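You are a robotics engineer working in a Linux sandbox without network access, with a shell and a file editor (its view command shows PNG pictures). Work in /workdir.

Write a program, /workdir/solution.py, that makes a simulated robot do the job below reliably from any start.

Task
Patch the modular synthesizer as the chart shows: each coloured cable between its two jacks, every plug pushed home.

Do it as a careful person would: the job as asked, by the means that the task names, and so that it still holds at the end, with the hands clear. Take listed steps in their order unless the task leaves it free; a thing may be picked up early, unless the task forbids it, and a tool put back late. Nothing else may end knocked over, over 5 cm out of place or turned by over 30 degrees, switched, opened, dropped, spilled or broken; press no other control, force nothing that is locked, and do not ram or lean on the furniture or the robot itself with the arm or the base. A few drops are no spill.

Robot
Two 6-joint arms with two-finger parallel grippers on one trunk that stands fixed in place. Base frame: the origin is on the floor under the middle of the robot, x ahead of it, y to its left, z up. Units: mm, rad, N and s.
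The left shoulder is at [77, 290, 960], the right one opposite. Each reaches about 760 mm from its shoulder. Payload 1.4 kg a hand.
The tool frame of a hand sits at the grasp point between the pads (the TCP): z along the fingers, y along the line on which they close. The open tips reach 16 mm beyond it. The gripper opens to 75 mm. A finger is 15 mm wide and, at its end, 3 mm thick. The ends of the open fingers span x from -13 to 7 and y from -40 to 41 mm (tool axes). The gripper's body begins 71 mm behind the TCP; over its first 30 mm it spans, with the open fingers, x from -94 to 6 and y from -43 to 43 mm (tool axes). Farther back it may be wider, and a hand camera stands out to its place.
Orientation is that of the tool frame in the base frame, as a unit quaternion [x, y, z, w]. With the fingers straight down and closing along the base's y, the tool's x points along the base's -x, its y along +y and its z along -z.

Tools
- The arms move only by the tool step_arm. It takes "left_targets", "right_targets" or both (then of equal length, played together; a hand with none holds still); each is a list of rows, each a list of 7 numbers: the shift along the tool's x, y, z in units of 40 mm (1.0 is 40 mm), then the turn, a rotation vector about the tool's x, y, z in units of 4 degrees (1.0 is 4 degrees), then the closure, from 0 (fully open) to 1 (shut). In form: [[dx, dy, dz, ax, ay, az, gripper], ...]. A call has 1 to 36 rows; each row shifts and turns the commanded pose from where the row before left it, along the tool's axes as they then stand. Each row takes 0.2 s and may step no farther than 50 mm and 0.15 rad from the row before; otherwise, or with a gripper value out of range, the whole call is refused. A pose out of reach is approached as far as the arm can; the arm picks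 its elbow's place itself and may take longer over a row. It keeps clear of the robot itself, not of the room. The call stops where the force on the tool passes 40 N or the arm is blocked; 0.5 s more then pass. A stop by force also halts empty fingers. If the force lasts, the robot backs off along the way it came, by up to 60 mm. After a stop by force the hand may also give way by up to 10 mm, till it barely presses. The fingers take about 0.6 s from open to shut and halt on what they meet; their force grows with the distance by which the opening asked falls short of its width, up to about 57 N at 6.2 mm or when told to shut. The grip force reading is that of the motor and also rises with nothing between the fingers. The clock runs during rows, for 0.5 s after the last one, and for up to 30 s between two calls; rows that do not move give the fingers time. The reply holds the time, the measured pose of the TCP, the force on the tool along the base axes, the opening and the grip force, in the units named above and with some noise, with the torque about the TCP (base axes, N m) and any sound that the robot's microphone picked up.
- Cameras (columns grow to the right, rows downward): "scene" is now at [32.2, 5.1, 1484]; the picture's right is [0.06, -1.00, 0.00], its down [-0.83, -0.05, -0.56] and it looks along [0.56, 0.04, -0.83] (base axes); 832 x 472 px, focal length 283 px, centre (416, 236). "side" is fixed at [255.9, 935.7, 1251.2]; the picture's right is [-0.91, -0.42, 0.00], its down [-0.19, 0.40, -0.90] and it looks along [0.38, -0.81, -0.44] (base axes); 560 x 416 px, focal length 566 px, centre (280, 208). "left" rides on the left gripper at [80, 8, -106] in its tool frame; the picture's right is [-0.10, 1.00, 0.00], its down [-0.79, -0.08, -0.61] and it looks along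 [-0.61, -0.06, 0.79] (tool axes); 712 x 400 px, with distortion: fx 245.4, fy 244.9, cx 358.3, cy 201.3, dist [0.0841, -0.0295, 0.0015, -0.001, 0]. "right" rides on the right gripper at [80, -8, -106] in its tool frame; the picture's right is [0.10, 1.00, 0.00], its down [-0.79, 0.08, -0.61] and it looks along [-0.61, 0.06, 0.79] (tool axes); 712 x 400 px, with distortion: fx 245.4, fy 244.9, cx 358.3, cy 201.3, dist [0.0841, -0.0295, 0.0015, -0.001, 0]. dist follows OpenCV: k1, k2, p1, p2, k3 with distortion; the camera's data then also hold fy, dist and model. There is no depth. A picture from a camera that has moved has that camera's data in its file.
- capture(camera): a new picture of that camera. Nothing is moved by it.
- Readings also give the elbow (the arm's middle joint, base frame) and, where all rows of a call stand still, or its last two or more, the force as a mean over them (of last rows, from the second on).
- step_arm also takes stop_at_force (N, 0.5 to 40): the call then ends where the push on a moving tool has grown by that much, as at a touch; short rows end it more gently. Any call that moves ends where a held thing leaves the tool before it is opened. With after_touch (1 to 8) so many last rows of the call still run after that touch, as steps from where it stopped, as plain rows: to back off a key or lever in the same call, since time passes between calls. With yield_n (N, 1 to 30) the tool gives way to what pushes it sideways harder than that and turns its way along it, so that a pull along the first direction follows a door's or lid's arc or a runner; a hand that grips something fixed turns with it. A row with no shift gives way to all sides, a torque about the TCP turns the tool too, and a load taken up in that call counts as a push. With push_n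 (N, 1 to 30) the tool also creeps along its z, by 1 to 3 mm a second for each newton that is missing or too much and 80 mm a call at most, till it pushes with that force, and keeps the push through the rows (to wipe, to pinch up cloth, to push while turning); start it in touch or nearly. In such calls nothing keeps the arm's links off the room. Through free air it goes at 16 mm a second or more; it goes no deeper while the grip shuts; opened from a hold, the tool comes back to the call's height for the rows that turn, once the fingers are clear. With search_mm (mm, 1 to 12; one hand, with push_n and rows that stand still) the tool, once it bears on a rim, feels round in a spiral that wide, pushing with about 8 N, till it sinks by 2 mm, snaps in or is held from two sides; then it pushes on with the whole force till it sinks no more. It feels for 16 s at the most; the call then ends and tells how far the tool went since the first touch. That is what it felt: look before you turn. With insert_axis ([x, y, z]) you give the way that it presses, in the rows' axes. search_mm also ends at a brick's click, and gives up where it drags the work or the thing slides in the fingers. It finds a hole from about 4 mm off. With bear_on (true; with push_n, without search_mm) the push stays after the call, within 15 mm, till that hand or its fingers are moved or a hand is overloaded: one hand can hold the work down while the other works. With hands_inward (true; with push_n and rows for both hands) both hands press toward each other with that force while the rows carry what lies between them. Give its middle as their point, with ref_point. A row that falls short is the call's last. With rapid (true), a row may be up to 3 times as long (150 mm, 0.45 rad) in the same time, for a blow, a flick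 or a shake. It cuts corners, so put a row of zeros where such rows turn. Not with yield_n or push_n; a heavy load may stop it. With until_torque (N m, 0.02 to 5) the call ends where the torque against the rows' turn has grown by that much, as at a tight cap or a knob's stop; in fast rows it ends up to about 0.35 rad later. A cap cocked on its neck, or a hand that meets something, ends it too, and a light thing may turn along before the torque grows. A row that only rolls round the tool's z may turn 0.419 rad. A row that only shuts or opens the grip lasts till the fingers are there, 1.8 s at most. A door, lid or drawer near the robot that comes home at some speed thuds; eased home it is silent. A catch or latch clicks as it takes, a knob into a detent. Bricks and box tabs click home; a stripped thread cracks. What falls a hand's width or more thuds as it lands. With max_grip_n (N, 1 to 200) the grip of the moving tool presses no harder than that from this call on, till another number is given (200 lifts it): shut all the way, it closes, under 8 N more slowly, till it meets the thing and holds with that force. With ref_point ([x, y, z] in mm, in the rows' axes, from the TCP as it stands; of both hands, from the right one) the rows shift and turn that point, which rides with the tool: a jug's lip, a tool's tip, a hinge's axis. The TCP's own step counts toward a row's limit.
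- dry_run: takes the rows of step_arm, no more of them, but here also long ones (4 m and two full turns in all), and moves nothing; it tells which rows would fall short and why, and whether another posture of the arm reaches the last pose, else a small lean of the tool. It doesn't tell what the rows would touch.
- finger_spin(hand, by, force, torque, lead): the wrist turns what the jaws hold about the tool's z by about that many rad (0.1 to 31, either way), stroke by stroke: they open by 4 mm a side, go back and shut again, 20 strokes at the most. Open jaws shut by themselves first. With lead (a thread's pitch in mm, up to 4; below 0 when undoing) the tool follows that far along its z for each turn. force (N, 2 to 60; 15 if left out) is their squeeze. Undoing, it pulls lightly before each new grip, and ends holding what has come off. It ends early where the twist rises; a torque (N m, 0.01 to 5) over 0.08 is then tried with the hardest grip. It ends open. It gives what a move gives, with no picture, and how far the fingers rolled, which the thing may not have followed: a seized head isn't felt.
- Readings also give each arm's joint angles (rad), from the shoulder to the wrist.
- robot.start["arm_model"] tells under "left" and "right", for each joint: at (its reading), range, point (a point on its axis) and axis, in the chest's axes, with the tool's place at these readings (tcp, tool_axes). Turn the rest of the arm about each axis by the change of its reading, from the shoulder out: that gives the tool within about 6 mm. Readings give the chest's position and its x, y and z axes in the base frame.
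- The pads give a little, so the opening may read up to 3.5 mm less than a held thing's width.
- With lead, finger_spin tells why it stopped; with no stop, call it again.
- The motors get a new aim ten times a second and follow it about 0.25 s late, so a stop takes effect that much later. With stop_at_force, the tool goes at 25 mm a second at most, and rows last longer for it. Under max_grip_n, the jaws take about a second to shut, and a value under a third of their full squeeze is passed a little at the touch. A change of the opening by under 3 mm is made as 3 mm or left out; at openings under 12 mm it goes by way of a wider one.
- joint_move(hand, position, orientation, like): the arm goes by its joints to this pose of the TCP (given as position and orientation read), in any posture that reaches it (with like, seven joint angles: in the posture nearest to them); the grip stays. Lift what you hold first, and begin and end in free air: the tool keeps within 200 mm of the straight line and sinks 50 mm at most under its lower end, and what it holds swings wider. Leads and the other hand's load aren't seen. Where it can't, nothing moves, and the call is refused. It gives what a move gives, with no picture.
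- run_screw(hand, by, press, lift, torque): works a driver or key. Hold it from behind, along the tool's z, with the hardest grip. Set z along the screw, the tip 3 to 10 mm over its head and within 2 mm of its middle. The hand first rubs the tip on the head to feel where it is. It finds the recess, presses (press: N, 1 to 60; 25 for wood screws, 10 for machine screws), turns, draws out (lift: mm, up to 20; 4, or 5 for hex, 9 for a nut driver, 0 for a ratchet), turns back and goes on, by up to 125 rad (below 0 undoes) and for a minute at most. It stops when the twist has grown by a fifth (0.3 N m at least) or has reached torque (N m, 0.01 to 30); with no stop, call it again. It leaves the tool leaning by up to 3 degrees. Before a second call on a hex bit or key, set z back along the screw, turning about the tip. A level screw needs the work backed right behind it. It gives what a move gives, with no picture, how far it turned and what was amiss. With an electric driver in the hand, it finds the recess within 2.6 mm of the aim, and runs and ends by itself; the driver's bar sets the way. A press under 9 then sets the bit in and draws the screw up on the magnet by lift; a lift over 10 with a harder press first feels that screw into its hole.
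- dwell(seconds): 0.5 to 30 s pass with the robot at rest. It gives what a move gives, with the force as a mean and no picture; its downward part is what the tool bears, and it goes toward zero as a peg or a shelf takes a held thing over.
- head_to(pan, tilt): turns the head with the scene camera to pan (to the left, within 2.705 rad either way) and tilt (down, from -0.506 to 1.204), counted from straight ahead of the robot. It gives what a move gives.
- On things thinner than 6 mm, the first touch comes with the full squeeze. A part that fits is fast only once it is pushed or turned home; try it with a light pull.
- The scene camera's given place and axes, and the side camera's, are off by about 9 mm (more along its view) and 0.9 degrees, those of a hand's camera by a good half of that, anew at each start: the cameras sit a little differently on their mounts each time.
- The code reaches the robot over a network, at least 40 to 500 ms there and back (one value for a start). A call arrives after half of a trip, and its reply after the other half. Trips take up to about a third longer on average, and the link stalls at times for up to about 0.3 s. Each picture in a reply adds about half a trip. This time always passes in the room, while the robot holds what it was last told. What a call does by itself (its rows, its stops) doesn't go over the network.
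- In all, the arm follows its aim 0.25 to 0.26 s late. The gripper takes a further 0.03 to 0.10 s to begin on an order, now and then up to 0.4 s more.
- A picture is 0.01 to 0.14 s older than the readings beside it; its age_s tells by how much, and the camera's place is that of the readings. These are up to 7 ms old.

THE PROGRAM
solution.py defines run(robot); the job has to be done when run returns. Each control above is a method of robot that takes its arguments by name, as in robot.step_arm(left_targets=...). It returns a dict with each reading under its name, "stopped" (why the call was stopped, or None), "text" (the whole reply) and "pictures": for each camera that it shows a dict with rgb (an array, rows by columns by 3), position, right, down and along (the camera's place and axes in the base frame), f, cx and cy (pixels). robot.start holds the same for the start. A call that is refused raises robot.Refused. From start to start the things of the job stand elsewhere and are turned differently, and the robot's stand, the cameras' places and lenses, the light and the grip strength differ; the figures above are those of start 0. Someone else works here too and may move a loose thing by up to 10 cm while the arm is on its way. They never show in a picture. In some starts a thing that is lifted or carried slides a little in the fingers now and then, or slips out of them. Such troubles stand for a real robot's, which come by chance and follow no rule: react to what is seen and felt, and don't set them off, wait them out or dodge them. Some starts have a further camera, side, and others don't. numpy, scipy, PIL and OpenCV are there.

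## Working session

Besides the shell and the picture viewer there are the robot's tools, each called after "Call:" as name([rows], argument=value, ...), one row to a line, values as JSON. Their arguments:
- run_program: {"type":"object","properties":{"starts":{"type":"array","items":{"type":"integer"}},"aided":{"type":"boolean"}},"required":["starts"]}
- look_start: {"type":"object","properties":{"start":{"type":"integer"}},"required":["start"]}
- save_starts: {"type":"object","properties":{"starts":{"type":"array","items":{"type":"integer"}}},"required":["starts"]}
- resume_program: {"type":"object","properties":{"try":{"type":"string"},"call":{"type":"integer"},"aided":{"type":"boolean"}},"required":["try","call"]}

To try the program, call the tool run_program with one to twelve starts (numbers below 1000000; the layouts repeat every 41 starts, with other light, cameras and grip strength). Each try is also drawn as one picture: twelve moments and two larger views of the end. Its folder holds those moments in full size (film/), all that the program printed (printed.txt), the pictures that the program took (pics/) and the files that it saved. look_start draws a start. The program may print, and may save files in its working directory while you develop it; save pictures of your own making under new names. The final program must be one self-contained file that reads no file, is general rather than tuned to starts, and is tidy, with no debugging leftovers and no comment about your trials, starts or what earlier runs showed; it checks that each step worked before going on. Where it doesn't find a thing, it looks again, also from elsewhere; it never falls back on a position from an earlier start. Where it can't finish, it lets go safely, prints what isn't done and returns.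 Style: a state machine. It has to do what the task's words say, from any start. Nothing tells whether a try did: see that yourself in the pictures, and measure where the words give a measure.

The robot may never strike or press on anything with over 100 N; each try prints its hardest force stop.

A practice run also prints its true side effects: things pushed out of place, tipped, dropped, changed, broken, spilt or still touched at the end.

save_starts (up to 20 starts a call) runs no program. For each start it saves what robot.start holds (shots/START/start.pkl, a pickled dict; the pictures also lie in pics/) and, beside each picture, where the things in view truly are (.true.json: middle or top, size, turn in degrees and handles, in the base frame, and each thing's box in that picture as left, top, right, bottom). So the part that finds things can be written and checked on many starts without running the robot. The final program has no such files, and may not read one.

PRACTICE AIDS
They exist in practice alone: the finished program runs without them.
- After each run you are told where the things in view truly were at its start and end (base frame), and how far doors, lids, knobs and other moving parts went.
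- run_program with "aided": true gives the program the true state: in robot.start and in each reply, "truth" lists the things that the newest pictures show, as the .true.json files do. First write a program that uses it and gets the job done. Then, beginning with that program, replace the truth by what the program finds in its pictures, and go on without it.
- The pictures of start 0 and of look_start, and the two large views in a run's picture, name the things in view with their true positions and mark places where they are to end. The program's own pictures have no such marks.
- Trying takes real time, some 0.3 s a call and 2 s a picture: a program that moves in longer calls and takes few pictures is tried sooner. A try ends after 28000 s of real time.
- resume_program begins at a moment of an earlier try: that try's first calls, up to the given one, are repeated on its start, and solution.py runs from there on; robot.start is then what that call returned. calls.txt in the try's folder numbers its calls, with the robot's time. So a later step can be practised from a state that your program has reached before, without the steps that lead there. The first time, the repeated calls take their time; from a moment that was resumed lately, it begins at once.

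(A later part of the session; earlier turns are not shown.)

```bash
cd /workdir && ls && wc -l solution.py src/*.py && sed -n 1,420p solution.py
```

```text
build.sh
final.sh
pics
runs
shots
solution.py
src
start0
tmp
  1591 solution.py
     7 src/0_doc.py
   166 src/a_head.py
   235 src/b_panel.py
   325 src/c_arm.py
   135 src/d_plug.py
   751 src/e_job.py
     3 src/y_run.py
    74 src/z_dev.py
  3287 total
"""Patches the modular synthesizer as its chart shows.

The head camera finds the synthesizer and reads the chart. Views of the panel then tell how the hands and their
cameras truly lie. Cable by cable, the right hand picks up a plug by its pin and holds it out; the left hand takes it
by its body, feels for the jack and pushes it home. At the end every plug is looked at once more.

Units are mm, N and degrees unless stated otherwise."""
import copy
from itertools import combinations, product

import cv2
import numpy as np
from scipy.optimize import least_squares
from scipy.spatial.transform import Rotation

# ---------------------------------------------------------------- geometry

UP = np.array([0.0, 0.0, 1.0])


def turn(vector):
    """The rotation matrix of a rotation vector (rad)."""
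    return cv2.Rodrigues(np.asarray(vector, float))[0]


def turn_vector(matrix):
    return Rotation.from_matrix(matrix).as_rotvec()


def about_x(degrees):
    return turn([np.radians(degrees), 0, 0])


def about_y(degrees):
    return turn([0, np.radians(degrees), 0])


def about_z(degrees):
    return turn([0, 0, np.radians(degrees)])


def unit(vector):
    vector = np.asarray(vector, float)
    return vector / np.maximum(np.linalg.norm(vector, axis=-1, keepdims=True), 1e-9)


def norm(vector):
    return float(np.linalg.norm(vector))


def heading(vector):
    return float(np.degrees(np.arctan2(vector[1], vector[0])))


def wrap(degrees):
    return (degrees + 180.0) % 360.0 - 180.0


class Pose:
    """A frame: its origin p and its axes, the columns of R."""

    def __init__(self, p=(0, 0, 0), R=None):
        self.p = np.array(p, float)
        self.R = np.eye(3) if R is None else np.array(R, float)

    def __matmul__(self, other):
        return Pose(self.R @ other.p + self.p, self.R @ other.R)

    def __call__(self, points):
        return np.asarray(points, float) @ self.R.T + self.p

    def inv(self):
        return Pose(-self.R.T @ self.p, self.R.T)

    def shifted(self, shift):
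        return Pose(self.p + shift, self.R)

    def nudged(self, twist):
        """Shifted by twist[:3] and turned about its own origin by twist[3:]."""
        return Pose(self.p + twist[:3], turn(twist[3:]) @ self.R)

    def minus(self, other):
        """The twist that nudges other onto this pose."""
        return np.r_[self.p - other.p, turn_vector(self.R @ other.R.T)]


def hand_axes(yaw, forward, sideways=0.0):
    """Tool axes with the fingers down, then leaned forward and sideways and turned by yaw (degrees)."""
    return about_z(yaw) @ about_x(sideways) @ about_y(-forward) @ np.diag([-1.0, 1.0, -1.0])


# Hue and its tolerance (degrees), and the saturations between which a pixel comes to count as that colour.
COLOURS = {"green": (131, 36, 0.15, 0.35), "yellow": (48, 16, 0.48, 0.62), "red": (2, 12, 0.30, 0.55),
           "purple": (271, 30, 0.18, 0.35), "blue": (222, 22, 0.27, 0.45)}


class View:
    """A picture and the camera that took it."""

    def __init__(self, picture, cast=1.0):
        self.rgb = np.ascontiguousarray(np.round(picture["rgb"] / cast), np.uint8)
        self.height, self.width = self.rgb.shape[:2]
        self.focal = np.array([picture["f"], picture.get("fy", picture["f"])], float)
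        self.centre = np.array([picture["cx"], picture["cy"]], float)
        self.dist = np.array(picture.get("dist", np.zeros(5)), float)
        u, _, vt = np.linalg.svd(np.column_stack([picture[k] for k in ("right", "down", "along")]))
        self.pose = Pose(picture["position"], u @ vt)
        self.tints = {}

    def tint(self, colour):
        """How much each pixel has this colour, from 0 to 1."""
        if colour not in self.tints:
            middle, tolerance, pale, full = COLOURS[colour]
            rgb = cv2.GaussianBlur(self.rgb.astype(np.float32), (0, 0), 0.6)
            hue = cv2.cvtColor(rgb, cv2.COLOR_RGB2HSV)[..., 0]
            saturation = np.ptp(rgb, axis=2) / (rgb.max(axis=2) + 10)
            self.tints[colour] = np.float32(np.clip((saturation - pale) / (full - pale), 0, 1)
                                            * np.clip(2.5 - 2 * np.abs(wrap(hue - middle)) / tolerance, 0, 1))
        return self.tints[colour]

    def chroma(self, colour):
        """How far each pixel is from grey toward this colour. Blur does not shift this image's edges."""
        toward = unit(np.cos(np.radians(COLOURS[colour][0] - np.array([0, 120, 240]))))
        return cv2.GaussianBlur(np.float32(self.rgb @ toward), (0, 0), 0.6)

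    def at(self, pose):
        """The same picture with the camera taken to be at this pose."""
        other = copy.copy(self)
        other.pose = pose
        return other

    def _distort(self, x, y):
        k1, k2, p1, p2, k3 = self.dist
        r2 = np.minimum(x * x + y * y, 3.2)
        radial = 1 + r2 * (k1 + r2 * (k2 + r2 * k3))
        return (x * radial + 2 * p1 * x * y + p2 * (r2 + 2 * x * x),
                y * radial + p1 * (r2 + 2 * y * y) + 2 * p2 * x * y)

    def project(self, points):
        local = (np.asarray(points, float) - self.pose.p) @ self.pose.R
        depth = np.maximum(local[..., 2], 1.0)
        pixels = np.stack(self._distort(local[..., 0] / depth, local[..., 1] / depth), -1)
        return np.where(local[..., 2:] > 1.0, pixels * self.focal + self.centre, -1e4)

    def rays(self, pixels):
        seen = (np.asarray(pixels, float) - self.centre) / self.focal
        x, y = seen[..., 0], seen[..., 1]
        for _ in range(6):
            dx, dy = self._distort(x, y)
            x, y = x + (seen[..., 0] - dx), y + (seen[..., 1] - dy)
        return unit(np.stack([x, y, np.ones_like(x)], -1)) @ self.pose.R.T

    def on_level(self, pixels, z):
        """Where the rays through these pixels meet the level plane at height z."""
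        rays = self.rays(pixels)
        reach = (z - self.pose.p[2]) / np.minimum(rays[..., 2], -1e-3)
        return self.pose.p + rays * reach[..., None]

    def shows(self, pixels, margin=0):
        u, v = pixels[..., 0], pixels[..., 1]
        return (u >= margin) & (v >= margin) & (u < self.width - margin) & (v < self.height - margin)

    def sample(self, points, image=None):
        """The picture (or an image of its size) at a two-dimensional grid of points."""
        pixels = self.project(points).astype(np.float32)
        return cv2.remap(self.rgb if image is None else image, pixels[..., 0], pixels[..., 1], cv2.INTER_LINEAR)

    def cast(self, grey_points):
        """The colour cast: how much stronger each channel is than the weakest at a grid of points that are grey."""
        rgb = np.median(self.sample(grey_points)[self.shows(self.project(grey_points))], axis=0) + 1.0
        return rgb / rgb.min()


# ---------------------------------------------------------------- the synthesizer's panel
# Panel frame: origin in the middle of the panel's face, x toward its knobs, y to the left, z up.

PANEL_Z = 788.0
MODULES = {"STEPS": ("PITCH", "GATE", "CLOCK"), "OSCILLATOR": ("PITCH", "RAMP", "PULSE"),
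           "FILTER": ("INPUT", "OUTPUT", "CUTOFF"), "ENVELOPE": ("GATE", "OUTPUT", "INVERT"),
           "VOLUME": ("INPUT", "OUTPUT", "LEVEL")}
MODULE_Y = 132.0 - 66.0 * np.arange(5)
JACKS = {f"{module} {label}": np.array([x, middle + dy, 0.0])
         for (module, labels), middle in zip(MODULES.items(), MODULE_Y)
         for label, (x, dy) in zip(labels, ((-50.0, 16.5), (-50.0, -16.5), (-8.0, 0.0)))}
KNOBS = np.array([[36.0, y, 0.0] for y in MODULE_Y])
LANDMARKS = np.array(list(JACKS.values()) + [[x, y, 0.0] for x in (-70.0, 70.0) for y in MODULE_Y[1:] + 33])
GREY_SPOTS = np.array([[[x, y + dy, 0.0] for x in (-30, 8, 18) for dy in (-22, 22)] for y in MODULE_Y[::2]])
DRAWING_SCALE = 4.0
DRAWING_HALF = np.array([100.0, 200.0])


def draw_panel():
    """The panel as seen from above, its knob side at the top."""
    image = np.full((*(2 * DRAWING_SCALE * DRAWING_HALF).astype(int), 3), 120, np.uint8)

    def fixed(x, y):
        return tuple(int(round(16 * ((half - v) * DRAWING_SCALE - 0.5))) for half, v in zip(DRAWING_HALF[::-1], (y, x)))

    def box(x0, y0, x1, y1, colour):
        cv2.rectangle(image, fixed(x0, y0), fixed(x1, y1), colour, -1, cv2.LINE_AA, 4)

    def disc(x, y, radius, grey):
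        cv2.circle(image, fixed(x, y), int(16 * DRAWING_SCALE * radius), (grey,) * 3, -1, cv2.LINE_AA, 4)

    def write(x, y, text, width, height):
        canvas = np.zeros((60, 60 * len(text)), np.uint8)
        cv2.putText(canvas, text, (5, 50), cv2.FONT_HERSHEY_SIMPLEX, 1.6, 255, 5)
        left, top, w, h = cv2.boundingRect(canvas)
        size = (int(width * DRAWING_SCALE), int(height * DRAWING_SCALE))
        ink = cv2.resize(canvas[top:top + h, left:left + w], size, interpolation=cv2.INTER_AREA)[..., None] / 255.0
        u, v = (int(round(c / 16 - s / 2 + 0.5)) for c, s in zip(fixed(x, y), size))
        area = image[v:v + size[1], u:u + size[0]]
        area[:] = area * (1 - ink) + 60 * ink

    box(-100, 165, -75, -165, (50, 50, 50))
    for side in (1, -1):
        box(-78, 165 * side, 78, 179 * side, (170, 60, 30))
    for index, (module, y) in enumerate(zip(MODULES, MODULE_Y)):
        box(-75, y + 33, 75, y - 33, (226, 216, 186) if index % 2 else (215, 215, 218))
        write(62.5, y, module, min(5.9 * len(module) + 4, 54), 6.5)
        disc(36, y, 10, 35)
        for dx in (-71.2, 71.2):
            disc(dx, y + 27, 2, 150)
            disc(dx, y - 27, 2, 150)
    for y in MODULE_Y[1:] + 33:
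        box(-75, y + 0.15, 75, y - 0.15, (90, 90, 90))
    for name, (x, y, _) in JACKS.items():
        label = name.split()[1]
        write(x - 12.6, y, label, min(5.5 * len(label) - 1.3 * label.count("I") ** 0.5 * 2, 27.7), 5.2)
        for radius, grey in ((6.2, 115), (3.0, 170), (2.0, 25)):
            disc(x, y, radius, grey)
    return image


PANEL_DRAWING = draw_panel()
PANEL_GREY = cv2.cvtColor(PANEL_DRAWING, cv2.COLOR_RGB2GRAY).astype(np.float32)


def level_grid(centre, half, step, z):
    """Points on a level plane, laid out as a picture from above with x at its top and y at its left."""
    xs = centre[0] + np.arange(half[0] - step / 2, -half[0], -step)
    ys = centre[1] + np.arange(half[1] - step / 2, -half[1], -step)
    x, y = np.meshgrid(xs, ys, indexing="ij")
    return np.stack([x, y, np.full_like(x, z)], -1)


def best_match(view, image, drawing, frames, half, step):
    """Slides a drawing over the planes of these frames, within `half` of their origins.
    Returns the frame in whose middle it best matches the view's image, and that match (0 to 1)."""
    grid, best = level_grid((0, 0), half, step, 0.0), (None, -1.0)
    for frame in frames:
        (u, v), score = peak(cv2.matchTemplate(view.sample(frame(grid), image), drawing, cv2.TM_CCOEFF_NORMED))
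        if score > best[1]:
            middle = grid[0, 0] - step * np.array([v + (drawing.shape[0] - 1) / 2, u + (drawing.shape[1] - 1) / 2, 0])
            best = (Pose(frame(middle), frame.R), score)
    return best


def find_drawing(view, image, drawing, frames, half, step):
    """As best_match, but then also tries the best frame slightly turned, nearer and farther."""
    frame, _ = best_match(view, image, drawing, frames, half, step)
    sight = frame.p - view.pose.p
    frames = [frame.nudged(np.r_[far * sight, np.radians(yaw) * UP])
              for far in np.linspace(-0.05, 0.05, 11) for yaw in range(-3, 4)]
    return best_match(view, image, drawing, frames, step * (np.array(drawing.shape[:2]) / 2 + 4), step)


def search_panel(view, guess, turns):
    """Where the panel lies near a guess, turned from it by about one of `turns`; None if it is not seen."""
    def features(rgb):
        light = np.log(rgb.astype(np.float32) + 12)
        return np.dstack([light.mean(2), 1.5 * (light[..., 0] - light[..., 1]), light[..., 1] - light[..., 2]])

    drawing = cv2.resize(PANEL_DRAWING, None, fx=0.1, fy=0.1, interpolation=cv2.INTER_AREA)[9:-9, 8:-8]
    panel, score = find_drawing(view, features(view.rgb), features(cv2.GaussianBlur(drawing, (0, 0), 0.7)),
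                                [guess @ Pose(R=about_z(yaw)) for yaw in turns], (300, 460), 2.5)
    return Pose(view.on_level(view.project(panel.p), PANEL_Z), panel.R) if score > 0.55 else None


def peak(scores):
    """The place of the highest score, to a fraction of a cell, and that score."""
    _, top, _, (u, v) = cv2.minMaxLoc(scores)
    place = np.array([u, v], float)
    for axis, (line, i) in enumerate(((scores[v], u), (scores[:, u], v))):
        if 0 < i < len(line) - 1:
            place[axis] += 0.5 * (line[i + 1] - line[i - 1]) / max(2 * top - line[i - 1] - line[i + 1], 1e-6)
    return place, top


def landmark_scores(view, grey, radius):
    """For each landmark in view (the view is in the panel frame): its expected pixel and its match at each shift."""
    pad = 2 * radius + 40
    padded = cv2.copyMakeBorder(grey, pad, pad, pad, pad, cv2.BORDER_REPLICATE)
    found = []
    for mark in LANDMARKS:
        pixel = view.project(mark)
        corners = view.project(mark + np.array([[9, 12, 0], [9, -12, 0], [-9, 12, 0], [-9, -12, 0]]))
        if not view.shows(pixel, 6 - radius // 2) or corners.min() < -1e3:
            continue
        half = np.clip(np.abs(corners - pixel).max(0), 4, 24).astype(int)
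        middle = np.round(pixel).astype(int)
        u, v = np.meshgrid(*(m + (np.arange(3 * (2 * h + 1)) - 3 * h - 1) / 3 for m, h in zip(middle, half)))
        spots = ((DRAWING_HALF - view.on_level(np.stack([u, v], -1), 0.0)[..., :2]) * DRAWING_SCALE - 0.5)
        spots = spots.astype(np.float32)
        patch = cv2.remap(PANEL_GREY, spots[..., 1], spots[..., 0], cv2.INTER_LINEAR, borderMode=cv2.BORDER_REPLICATE)
        patch = cv2.GaussianBlur(patch, (0, 0), 2.2)[1::3, 1::3]
        low, high = middle - half - radius + pad, middle + half + radius + pad + 1
        window = padded[low[1]:high[1], low[0]:high[0]]
        found.append((mark, pixel, cv2.matchTemplate(window, patch, cv2.TM_CCOEFF_NORMED)))
    return found


def fit_camera(view, expected, root, marks, pixels):
    """The camera pose that puts the marks at these pixels; `root` is a root of its covariance about `expected`."""
    def misfit(z):
        miss = (view.at(expected.nudged(root @ z)).project(marks) - pixels) / 0.3
        length = np.linalg.norm(miss, axis=1, keepdims=True) + 1e-9
        return np.r_[(miss * np.sqrt(4 * np.log1p(length ** 2 / 4)) / length).ravel(), z]

    start = np.linalg.solve(root, view.pose.minus(expected))
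    return expected.nudged(root @ least_squares(misfit, start, max_nfev=15).x)


def likely_cameras(view, grey, root):
    """The few camera poses, drawn from the expected spread, at which the landmarks match best."""
    def shifts(marks):
        return np.stack([view.at(view.pose.nudged(0.1 * column)).project(marks) - view.project(marks)
                         for column in root.T], -1) / 0.1

    inside = LANDMARKS[view.shows(view.project(LANDMARKS))]
    if len(inside) < 4:
        return []
    radius = int(np.clip(3 * np.median(np.linalg.norm(shifts(inside), axis=2).max(1)), 6, 70))
    found = landmark_scores(view, grey, radius)
    slopes = shifts(np.array([mark for mark, _, _ in found]))
    random = np.random.default_rng(0)
    draws = 1.3 * random.normal(size=(12000, 6))
    for share in (0.1, 0.05, 0.025):
        slop = np.ones((2 * int(share * radius + 1) + 1,) * 2, np.uint8)
        total = -0.01 * np.sum(draws ** 2, axis=1)
        for slope, (_, _, scores) in zip(slopes, found):
            u, v = np.clip(np.round(slope @ draws.T).astype(int) + radius, 0, 2 * radius)
            total += cv2.dilate(np.maximum(scores - 0.3, 0) ** 2, slop)[v, u]
        best = draws[np.argsort(-total)[:300]]
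        draws = np.repeat(best, 30, axis=0) + 2 * share * random.normal(size=(9000, 6))
    chosen = []
    for draw in best:
        if len(chosen) < 3 and all(np.abs(slopes @ (draw - other)).max() > 8 for other in chosen):
            chosen.append(draw)
    return [view.pose.nudged(root @ draw) for draw in chosen]


def track_panel(view, covariance):
    """Finds the landmarks in a view given in the panel frame. Returns those that fit and their pixels."""
    grey = cv2.cvtColor(view.rgb, cv2.COLOR_RGB2GRAY).astype(np.float32)
    root = np.linalg.cholesky(covariance + np.diag([1, 1, 1, 2e-5, 2e-5, 2e-5]))
    best = (0.0, [], [])
    for pose in likely_cameras(view, grey, root):
        for reach in (6, 3):
            found = [(mark, pixel, *peak(scores)) for mark, pixel, scores in landmark_scores(view.at(pose), grey, reach)]
            found = [(mark, pixel + place - reach, score) for mark, pixel, place, score in found if score > 0.55]
            if len(found) < 4:
                break
            marks, pixels, scores = map(np.array, zip(*found))
            pose = fit_camera(view.at(pose), view.pose, root, marks, pixels)
        else:
            good = np.linalg.norm(view.at(pose).project(marks) - pixels, axis=1) < 1.0
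            best = max(best, (np.sum(scores[good] - 0.45), marks[good], pixels[good]), key=lambda entry: entry[0])
    return best[1:]


# ---------------------------------------------------------------- the chart
# Chart frame: as the panel's, for the enlarged drawing of the panel on the leaning sheet.

CHART_SCALE, CHART_LEAN, CHART_Z = 1.176, 60.0, 899.0


def read_chart(view, panel):
    """The pose of the chart behind the panel and the two jacks of each colour on it; None if that is not clear."""
    def leaning(place, yaw):
        return Pose(place, about_z(yaw) @ about_y(-CHART_LEAN))

    def spots(places, radius):
        return np.linalg.norm(sheet[:, :, None] - CHART_SCALE * places, axis=3).min(axis=2) - radius

    sheet, jacks = level_grid((0, 0), (90, 201), 3.0, 0.0), np.array(list(JACKS.values()))
    drawing = np.float32(np.clip(np.minimum(spots(KNOBS, 16), spots(jacks, 8)) / 5 + 0.5, 0, 1))
    whiteness = np.float32(view.rgb.min(axis=2))
    frames = [leaning([panel.p[0] + behind, panel.p[1], CHART_Z], yaw)
              for behind in range(180, 400, 30) for yaw in range(-30, 31, 5)]
    chart, score = find_drawing(view, whiteness, drawing, frames, (210, 450), 3.0)
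    discs = chart(CHART_SCALE * jacks[:, None] + level_grid((0, 0), (4, 4), 2.0, 0.0).reshape(-1, 3))
    if score < 0.5 or not view.shows(view.project(discs)).all():
        return None
    rgb = view.sample(discs).mean(axis=1) / view.cast(chart(CHART_SCALE * GREY_SPOTS))
    hue, saturation, _ = cv2.cvtColor(np.float32(rgb[None]), cv2.COLOR_RGB2HSV)[0].T
    patch = {}
    for colour, (middle, *_) in COLOURS.items():
        strength = dict(zip(JACKS, saturation * (np.abs(wrap(hue - middle)) < 22)))
        first, second, third = sorted(JACKS, key=strength.get, reverse=True)[:3]
        if strength[second] < max(0.2, 1.3 * strength[third]):
            return None
        patch[colour] = sorted((first, second), key=lambda jack: JACKS[jack][1])
    return Pose(view.on_level(view.project(chart.p), CHART_Z), chart.R), patch


# ---------------------------------------------------------------- arms

class Kinematics:
    """The six turning joints of one arm: swivel, shoulder, elbow, wrist pitch, wrist yaw and roll."""

    def __init__(self, model, chest):
        self.used = [i for i, axis in enumerate(model["axis"]) if norm(axis) > 0.5]
        self.home = np.array(model["at"], float)[self.used]
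        self.limits = np.array(model["range"], float)[self.used]
        self.points = np.array(model["point"], float)[self.used] + chest
        self.axes = unit(np.array(model["axis"], float)[self.used])
        u, _, vt = np.linalg.svd(np.array(model["tool_axes"], float).T)
        self.tool = Pose(np.array(model["tcp"]) + chest, u @ vt)
        # The arm is laid out straight ahead with its fingers down; solve() counts from there.
```

```bash
cd /workdir && sed -n 420,860p solution.py
```

```text
        # The arm is laid out straight ahead with its fingers down; solve() counts from there.
        self.ahead = np.array([0.0, *self.home[1:4], np.pi / 2, 0.0])
        fingers = self.chain(self.ahead)[0].R[:, 2]
        self.ahead[3] += np.arctan2(fingers[0], -fingers[2])
        tool, points, axes = self.chain(self.ahead)
        wrist = points[4] + axes[4] * ((points[5] - points[4]) @ axes[4])
        self.wrist = tool.inv()(wrist)
        self.signs = np.sign([axes[0, 2], 1, 1, 1, axes[4, 0], axes[5, 2]])
        corners = [complex(p[0] - points[0, 0], -p[2]) for p in (*points[1:4], wrist)]
        self.shoulder, self.links = corners[0], np.diff(corners)
        self.limits[2, 0] = np.angle(self.links[0] / self.links[1]) + self.ahead[2] + 0.3

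    def chain(self, joints):
        """The tool's pose, and each joint's point and axis."""
        R, p = np.eye(3), np.zeros(3)
        points, axes = np.empty((6, 3)), np.empty((6, 3))
        for i in range(6):
            points[i], axes[i] = R @ self.points[i] + p, R @ self.axes[i]
            step = turn(axes[i] * (joints[i] - self.home[i]))
            R, p = step @ R, step @ (p - points[i]) + points[i]
        return Pose(p, R) @ self.tool, points, axes

    def forward(self, joints):
        return self.chain(joints)[0]

    def solve(self, goal):
        """The joint angles for a tool pose; spare() tells whether the arm can take them."""
        wrist = goal(self.wrist) - [*self.points[0, :2], 0]
        swivel = np.arctan2(wrist[1], wrist[0])
        R = turn([0, 0, -swivel]) @ goal.R
        yaw, pitch, roll = np.arcsin(R[1, 2]), np.arctan2(-R[0, 2], -R[2, 2]), np.arctan2(-R[1, 0], R[1, 1])
        span = complex(np.hypot(*wrist[:2]), -wrist[2]) - self.links[2] * np.exp(1j * pitch) - self.shoulder
        upper, fore = np.abs(self.links[:2])
        cosine = (abs(span) ** 2 - upper ** 2 - fore ** 2) / (2 * upper * fore)
        bend = np.arccos(np.clip(cosine, -1, 1)) - max(cosine - 1, 0)
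        shoulder = np.angle(span / (upper + fore * np.exp(1j * bend)) / self.links[0])
        elbow = bend - np.angle(self.links[1] / self.links[0])
        return self.ahead + self.signs * [swivel, shoulder, elbow, pitch - shoulder - elbow, yaw, roll]

    def spare(self, joints):
        """How far (rad) the joints are from the nearest limit; below 0 they are beyond it."""
        return float(min((joints - self.limits[:, 0]).min(), (self.limits[:, 1] - joints).min()))

    def droop(self, joints):
        """The turn that the hand's weight adds, unread, in the wrist's gears."""
        tool, points, axes = self.chain(joints)
        levers = np.sum(np.cross(tool([-40, 0, -100]) - points, -UP) * axes, axis=1)
        return np.array([0, 0, 0, 0.0055, 0.004, 0]) * np.tanh(levers / 15)


SIDES = ("left", "right")


class Calibration:
    """A Kalman filter over what the readings miss: the errors of both arms and the panel's place."""

    OFFSETS, PLAY, GAINS, MOUNT, SHIFT, LEAN = (slice(i, i + n) for i, n in
                                                ((0, 6), (6, 6), (12, 6), (18, 6), (24, 3), (27, 2)))
    ARM_SPREAD = np.r_[np.radians([1, 1, 1, 2.7, 2.7, 2.7]), 0.0012, 0.0012, 0.0012, 0.003, 0.003, 0.004,
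                       0.002, 0.006, 0.006, 0.004, 0.005, 0.002, 5, 5, 5, np.radians([0.6, 0.6, 0.6]),
                       3.5, 3.5, 3.5, np.radians([0.7, 0.7])]
    PANEL_SPREAD = np.array([20, 15, 0, 0, 0, np.radians(2)])
    PARTS = {"left": np.arange(0, 29), "right": np.arange(29, 58), "panel": np.arange(58, 64)}

    def __init__(self, arms):
        self.arms = arms
        self.panel_guess = None
        self.reset()

    def reset(self):
        self.state, self.covariance, self.sightings = np.zeros(64), np.eye(64), []

    def errors(self, side, state=None):
        return (self.state if state is None else state)[self.PARTS[side]] * self.ARM_SPREAD

    def foot(self, side, errors):
        """How the whole arm is displaced, given that the tool's place is read about right in its home posture."""
        kinematics, lean = self.arms[side].kinematics, turn([*errors[self.LEAN], 0])
        at_home = kinematics.forward(kinematics.home + errors[self.OFFSETS])
        return Pose(kinematics.tool.p + errors[self.SHIFT] - lean @ at_home.p, lean)

    def slips(self, side, errors, joints):
        return errors[self.OFFSETS] + errors[self.PLAY] + errors[self.GAINS] * (joints - self.arms[side].kinematics.home)

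    def hand(self, side, joints, state=None):
        """The tool's true pose at these joint angles (readings with their droop)."""
        errors = self.errors(side, state)
        return self.foot(side, errors) @ self.arms[side].kinematics.forward(joints + self.slips(side, errors, joints))

    def mount(self, side, state=None):
        return self.arms[side].mount.nudged(self.errors(side, state)[self.MOUNT])

    def camera(self, side, joints, state=None):
        return self.hand(side, joints, state) @ self.mount(side, state)

    def joints(self, side, pose):
        """The joint readings at which the tool truly has this pose."""
        errors, kinematics = self.errors(side), self.arms[side].kinematics
        true = kinematics.solve(self.foot(side, errors).inv() @ pose)
        return true - self.slips(side, errors, true - errors[self.OFFSETS]) - kinematics.droop(true)

    def panel(self, state=None):
        return self.panel_guess.nudged((self.state if state is None else state)[self.PARTS["panel"]] * self.PANEL_SPREAD)

    def loosen(self, indices, kept):
        self.state[indices] *= kept
        self.covariance[indices] *= kept
        self.covariance[:, indices] *= kept
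        self.covariance[indices, indices] += 1 - kept ** 2

    def place_panel(self, guess):
        self.panel_guess = guess
        self.loosen(self.PARTS["panel"], 0.0)

    def moved(self, side, angle):
        self.loosen(self.PARTS[side][self.PLAY], np.exp(-angle / 0.3))

    def slopes(self, parts, function, state):
        """The derivative of a function of the state that depends on the named parts of it."""
        value = function(state)
        slopes = np.zeros((len(value), len(state)))
        for i in np.concatenate([self.PARTS[part] for part in parts]):
            slopes[:, i] = (function(state + 0.01 * (np.arange(len(state)) == i)) - value) / 0.01
        return slopes

    def sight_panel(self, view):
        """Learns from the panel's landmarks in a hand's view. Returns how many of them were found."""
        def camera(state):
            return self.panel(state).inv() @ self.camera(view.side, view.joints, state)

        parts, expected = (view.side, "panel"), camera(self.state)
        slopes = self.slopes(parts, lambda state: camera(state).minus(expected), self.state)
        marks, pixels = track_panel(view.at(expected), slopes @ self.covariance @ slopes.T)
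        if len(marks) < 6:
            return 0
        return len(marks) * self.learn(parts, lambda state: (view.at(camera(state)).project(marks) - pixels).ravel() / 0.4)

    def weigh(self, parts, misfit, anchor):
        """The state and its information after a measurement, which is taken as linear about `anchor`."""
        slopes = self.slopes(parts, misfit, anchor)
        prior = np.linalg.inv(self.covariance)
        information = prior + slopes.T @ slopes
        return anchor - np.linalg.solve(information, slopes.T @ misfit(anchor) + prior @ (anchor - self.state)), information

    def learn(self, parts, misfit, limit=40.0):
        """Takes in a measurement, given as its misfit (in standard deviations) for a state. Tells if it was credible."""
        state = self.state
        for _ in range(3):
            state, information = self.weigh(parts, misfit, state)
        if (state - self.state) @ np.linalg.solve(self.covariance, state - self.state) > limit:
            return False
        self.state, self.covariance = state, np.linalg.inv(information)
        self.sightings = [*self.sightings, (parts, misfit)]
        return True

    def revise(self):
        """Works through the sightings again, now that it is known where to linearise them."""
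        anchor = self.state
        self.state, self.covariance = np.zeros_like(anchor), np.eye(len(anchor))
        for parts, misfit in self.sightings:
            for side in SIDES:
                self.moved(side, np.inf)
            self.state, information = self.weigh(parts, misfit, anchor)
            self.covariance = np.linalg.inv(information)


class Arm:
    """One arm's model, its last reading and what it was last told."""

    def __init__(self, side, start):
        self.side = side
        self.kinematics = Kinematics(start["arm_model"][side], np.array(start["chest position"]))
        self.take(start)
        self.aim = self.reading
        self.mount = self.reading.inv() @ View(start["pictures"][side]).pose
        self.cast = np.ones(3)
        self.closure = 1.0 if self.gap < 12 else max(0.0, 1 - self.gap / 75)

    def take(self, reply):
        self.read(Pose(reply[self.side + "_position"], Rotation.from_quat(reply[self.side + "_orientation"]).as_matrix()))
        self.gap = reply[self.side + "_finger_gap"]
        self.force = np.array(reply[self.side + "_force"], float)

    def read(self, pose):
        self.reading = pose
        joints = self.kinematics.solve(pose)
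        self.joints = joints + self.kinematics.droop(joints)

    def rows(self, path):
        steps = [a.inv() @ b for a, b in zip(path, path[1:])]
        return [[*map(float, step.p / 40), *map(float, np.degrees(turn_vector(step.R)) / 4), self.closure] for step in steps]

    def nearest(self, path):
        """The pose on a commanded path that is nearest to the reading."""
        poses = [a.nudged(b.minus(a) * u) for a, b in zip(path, path[1:]) for u in np.linspace(0, 1, 11)]
        return min(poses, key=lambda pose: norm(pose.minus(self.reading) * [1, 1, 1, 50, 50, 50]))

    def resync(self):
        """After a move through free air: draws the record of the commanded pose toward where the arm came to rest."""
        miss = self.reading.minus(self.aim)
        self.aim = self.aim.nudged(miss * (0.9 if norm(miss[:3]) > 10 or norm(miss[3:]) > 0.08 else 0.2))


class Rig:
    """Moves the two arms to true poses and takes pictures from true places."""

    def __init__(self, robot):
        self.robot = robot
        self.arms = {side: Arm(side, robot.start) for side in SIDES}
        self.known = Calibration(self.arms)
        self.heard_snap = False

    def pose(self, side):
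        return self.known.hand(side, self.arms[side].joints)

    def spare(self, side, pose):
        return self.arms[side].kinematics.spare(self.known.joints(side, pose))

    def look(self, side):
        arm = self.arms[side]
        view = View(self.robot.capture(camera=side)["pictures"][side], arm.cast)
        arm.read(view.pose @ arm.mount.inv())
        view.side, view.joints = side, arm.joints
        return self.placed(view)

    def placed(self, view, state=None):
        """A hand's view, set where its camera truly was as far as that is known now."""
        return view.at(self.known.camera(view.side, view.joints, state))

    def play(self, paths, rest=0, **options):
        """Sends the arms along lists of commanded poses, all of one length, and then lets them rest."""
        paths = {side: [self.arms[side].aim, *path] for side, path in paths.items()}
        paths = {side: path + path[-1:] * rest for side, path in paths.items()}
        count = len(next(iter(paths.values()))) - 1
        size = -(-count // -(-count // 36))
        for first in range(0, count, size):
            parts = {side: path[first:first + size + 1] for side, path in paths.items()}
            reply = self.robot.step_arm(**{side + "_targets": self.arms[side].rows(part) for side, part in parts.items()},
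                                        **options)
            self.heard_snap |= "snap" in reply["text"]
            for side, arm in self.arms.items():
                before = arm.joints
                arm.take(reply)
                self.known.moved(side, np.abs(arm.joints - before).max())
                if side in parts:
                    arm.aim = arm.nearest(parts[side]) if reply["stopped"] else parts[side][-1]
                    if "is now the measured one" in reply["text"]:
                        arm.aim = arm.reading
            if reply["stopped"]:
                break
        return reply

    def within_reach(self, side, goal):
        """The pose itself or, if it is too far for the arm, the same place with the fingers leaned outward."""
        axis = unit(np.cross(goal.p - self.arms[side].kinematics.points[0], UP))
        poses = (Pose(goal.p, turn(np.radians(lean) * axis) @ goal.R) for lean in range(0, 60, 3))
        return next((pose for pose in poses if self.spare(side, pose) > 0.02), goal)

    def route(self, side, goal):
        """The way to a true pose, as a function from 0 to 1: a straight line wherever the arm can follow one."""
        kinematics, aim, goal = self.arms[side].kinematics, self.arms[side].aim, self.within_reach(side, goal)
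        first, last = kinematics.solve(aim), np.clip(self.known.joints(side, goal), *(kinematics.limits + [0.02, -0.02]).T)
        end = kinematics.forward(last)

        def by_joints(u):
            return kinematics.forward(first + u * (last - first))

        def straight(u):
            return Pose(aim.p + u * (end.p - aim.p), by_joints(u).R)

        room = min(kinematics.spare(first), kinematics.spare(last), 0.04) - 0.02
        fits = all(kinematics.spare(kinematics.solve(straight(u))) > room for u in np.linspace(0.1, 0.9, 7))
        return straight if fits else by_joints

    def move(self, goals, pace=40.0, rest=0, **options):
        """Moves the given hands together to true poses, by at most `pace` mm a row."""
        routes = {side: self.route(side, goal) for side, goal in goals.items()}
        count = 1
        for route in routes.values():
            poses = [route(u) for u in np.linspace(0, 1, 9)]
            steps = np.array([b.minus(a) for a, b in zip(poses, poses[1:])])
            count = max(count, 8 * np.linalg.norm(steps[:, :3], axis=1).max() / pace,
                        8 * np.linalg.norm(steps[:, 3:], axis=1).max() / 0.125)
        speeds = np.ones(int(np.ceil(count)))
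        if pace > 10 and count > 1:
            speeds = np.r_[0.5, speeds[1:], 0.4, 0.1]
        shares = np.cumsum(speeds) / speeds.sum()
        reply = self.play({side: [route(u) for u in shares] for side, route in routes.items()}, rest, **options)
        if rest and not reply["stopped"]:
            for side in goals:
                self.arms[side].resync()
        return reply

    def settle(self, side, goal, within=0.8, tries=4):
        """Corrects for the joints' friction until the tool is at the goal's place. Returns the distance left."""
        arm = self.arms[side]
        for _ in range(tries):
            miss = goal.minus(self.pose(side))
            if norm(miss[:3]) < within or norm(miss[:3]) > 40:
                break
            twist = 0.7 * miss[3:] * min(1.0, 0.15 / norm(miss[3:])) * (norm(miss[3:]) > 0.03)
            shares = np.linspace(0, 1, 2 + min(int(norm(miss[:3]) / 3), 3))[1:]
            self.play({side: [arm.aim.nudged(share * np.r_[0.8 * miss[:3], twist]) for share in shares]})
        return norm(goal.p - self.pose(side).p)

    def open(self, side, gap, rest=3):
        """Sets the fingers' opening; 0 grips."""
        self.arms[side].closure = 1 - gap / 75
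        if rest:
            self.play({side: []}, rest)


# ---------------------------------------------------------------- plugs
# Plug frame: origin at the root of the pin, z along the pin, y along the line on which the fingers close on it.

PIN, BODY, BODY_RADIUS = 14.0, 24.5, 4.75


def plug_frame(root, axis, across):
    z = unit(axis)
    x = unit(np.cross(across, z))
    return Pose(root, np.column_stack([x, np.cross(z, x), z]))


def centred(plug):
    """A plug's pose in the tool frame once the fingers have closed on it."""
    return plug_frame(plug.p * [1, 0, 1], plug.R[:, 2] * [1, 0, 1], [0, 1, 0])


def grasp(angle, along, depth):
    """The tool's pose in the plug frame: the pin points `angle` degrees from the fingers toward the camera,
    and the plug's point at `along` lies `depth` beyond the TCP."""
    R = about_y(-angle)
    return Pose(np.array([0, 0, along]) - R @ [0, 0, depth], R)


def outline_marks(band, whole):
    """Points just inside a plug's outline, then as many just outside it; of its front end alone unless `whole`.
    Each row: along the axis, across it, toward the rim of an end face, and onward in the picture."""
    inner, outer = [], []
    for side in (1, -1):
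        widths = [(along, BODY_RADIUS) for along in (np.linspace(2 - BODY, -2, 7) if whole else (-0.5, -2, -3.5))]
        for along, radius in widths + [(-BODY - 4, 3.3), (-BODY - 8, 2.7)] * whole:
            inner.append([along, side * max(radius - band, 0), 0, 0])
            outer.append([along, side * (radius + band), 0, 0])
        for off in (1.0, 2.2, 3.2):
            rim = np.sqrt(BODY_RADIUS ** 2 - off ** 2)
            inner.append([0, side * off, rim, -band])
            outer.append([0, side * off, rim, band])
    return np.array(inner + outer)[..., None]


def outline_scores(view, image, roots, axes, band, whole=True):
    """For each plug pose, by how much the image is stronger `band` mm inside its outline than outside."""
    sight = unit(roots - 12 * axes - view.pose.p)
    across = unit(np.cross(axes, sight))
    onward = np.cross(sight, across)
    bulge = np.abs(np.sum(axes * sight, axis=1))[:, None, None] * onward[:, None]
    marks = outline_marks(band, whole)
    points = (roots[:, None] + marks[:, 0] * axes[:, None] + marks[:, 1] * across[:, None]
              + marks[:, 2] * bulge + marks[:, 3] * onward[:, None])
    inside, outside = np.split(view.sample(points, image), 2, axis=1)
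    return np.mean(inside - outside, axis=1)


def fit_plug(views, colour, guess, spread, whole=True):
    """The pose near a guess at which a plug best matches the views, and its poorest match among them (0 to 1).
    `spread` is the doubt in the guess: along its three axes (mm) and about its x and y (degrees)."""
    def poses(draws):
        offsets = draws * spread
        about = np.radians(offsets[:, 3:])
        axes = np.column_stack([np.sin(about[:, 1]), -np.sin(about[:, 0]), np.cos(about).prod(axis=1)])
        return guess(offsets[:, :3]), unit(axes) @ guess.R.T

    def matches(images, draws, band):
        return np.array([outline_scores(view, image, *poses(draws), band, whole) for view, image in zip(views, images)])

    def scaled_chroma(view, draws):
        roots, axes = poses(draws)
        image = view.chroma(colour)
        return image / max(np.percentile(view.sample((roots - 3 * axes)[None], image), 70), 4.0)

    random, tints = np.random.default_rng(0), [view.tint(colour) for view in views]
    images, draws = tints, 1.3 * random.normal(size=(4000, 5))
    for band, kept in ((2.5, 100), (2.0, 60), (1.6, 60), (1.5, 60), (1.0, 60), (1.0, 80)):
        best = draws[np.argsort(0.01 * np.sum(draws ** 2, axis=1) - matches(images, draws, band).sum(axis=0))[:kept]]
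        if band == 1.6:
            best = best[np.linalg.norm(best - best[0], axis=1) < 2]
            images = [scaled_chroma(view, best) for view in views]
        jitter = np.minimum(0.3, 0.25 * band * np.array([1, 1, 1, 3, 3]) / spread)
        draws = best[random.integers(len(best), size=1200)] + jitter * random.normal(size=(1200, 5))
    draw = best.mean(axis=0, keepdims=True)
    roots, axes = poses(draw)
    return plug_frame(roots[0], axes[0], guess.R[:, 1]), float(matches(tints, draw, 2.2).min())


def pointing(azimuths, tilt):
    """Unit vectors that lean from straight down by `tilt` toward each azimuth."""
    return np.array([about_z(azimuth) @ about_y(-tilt) @ -UP for azimuth in azimuths])


def search_plugs(views, colour, middles, ways, spread):
    """Plugs with their middle at one of these points and their pin about one of these ways: best first, with their match."""
    middles = middles[::len(middles) * len(ways) // 30000 + 1]
    if not len(middles):
        return []
    axes, middles = np.tile(ways, (len(middles), 1)), np.repeat(middles, len(ways), axis=0)
    scores = np.min([outline_scores(view, view.tint(colour), middles + 12 * axes, axes, 2.5) for view in views], axis=0)
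    found = []
    while len(found) < 3 and scores.max() > 0.4:
        best = np.argmax(scores)
        guesses = [plug_frame(middles[best] + 12 * axis, axis, np.cross(axis, UP)) for axis in (axes[best], -axes[best])]
        plug, score = max((fit_plug(views, colour, guess, spread) for guess in guesses), key=lambda fit: fit[1])
        found.append((plug, score))
        local = plug.inv()(middles)
        scores[(np.hypot(local[:, 0], local[:, 1]) < 9) & (np.abs(local[:, 2] + 20) < 35)] = scores[best] = 0
    return sorted(found, key=lambda fit: -fit[1])


def lying_plugs(view, colour, z, centre, reach):
    """The plugs of a colour that lie at height z within reach of a point."""
    grid = level_grid(centre, (reach, reach), 2.0, z)
    middles = grid[cv2.blur(view.sample(grid, view.tint(colour)), (3, 3)) > 0.55]
    return search_plugs([view], colour, middles, pointing(range(0, 360, 15), 90), [0.1, 2, 6, 8, 0.1])


def hanging_plugs(views, colour, centre):
    """The plugs of a colour that hang near a point and are seen in two of the views."""
    def thick(view):
        tint = view.tint(colour)
        return view.sample(grid, cv2.blur(tint, (5, 5)) - cv2.blur(tint, (31, 31))) > 0.4

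    grid = np.vstack([level_grid(centre, (120, 120), 3.0, centre[2] + z) for z in range(-120, 120, 3)])
    ways = np.vstack([pointing(np.arange(0, 360, 1200 / tilt), tilt) for tilt in (10, 27, 44, 61, 78)])
    found = []
    for (first, in_first), (second, in_second) in combinations([(view, thick(view)) for view in views], 2):
        found += search_plugs([first, second], colour, grid[in_first & in_second], ways, [2, 2, 6, 8, 8])
    return sorted(found, key=lambda fit: -fit[1])


def on_wood(view, plug):
```

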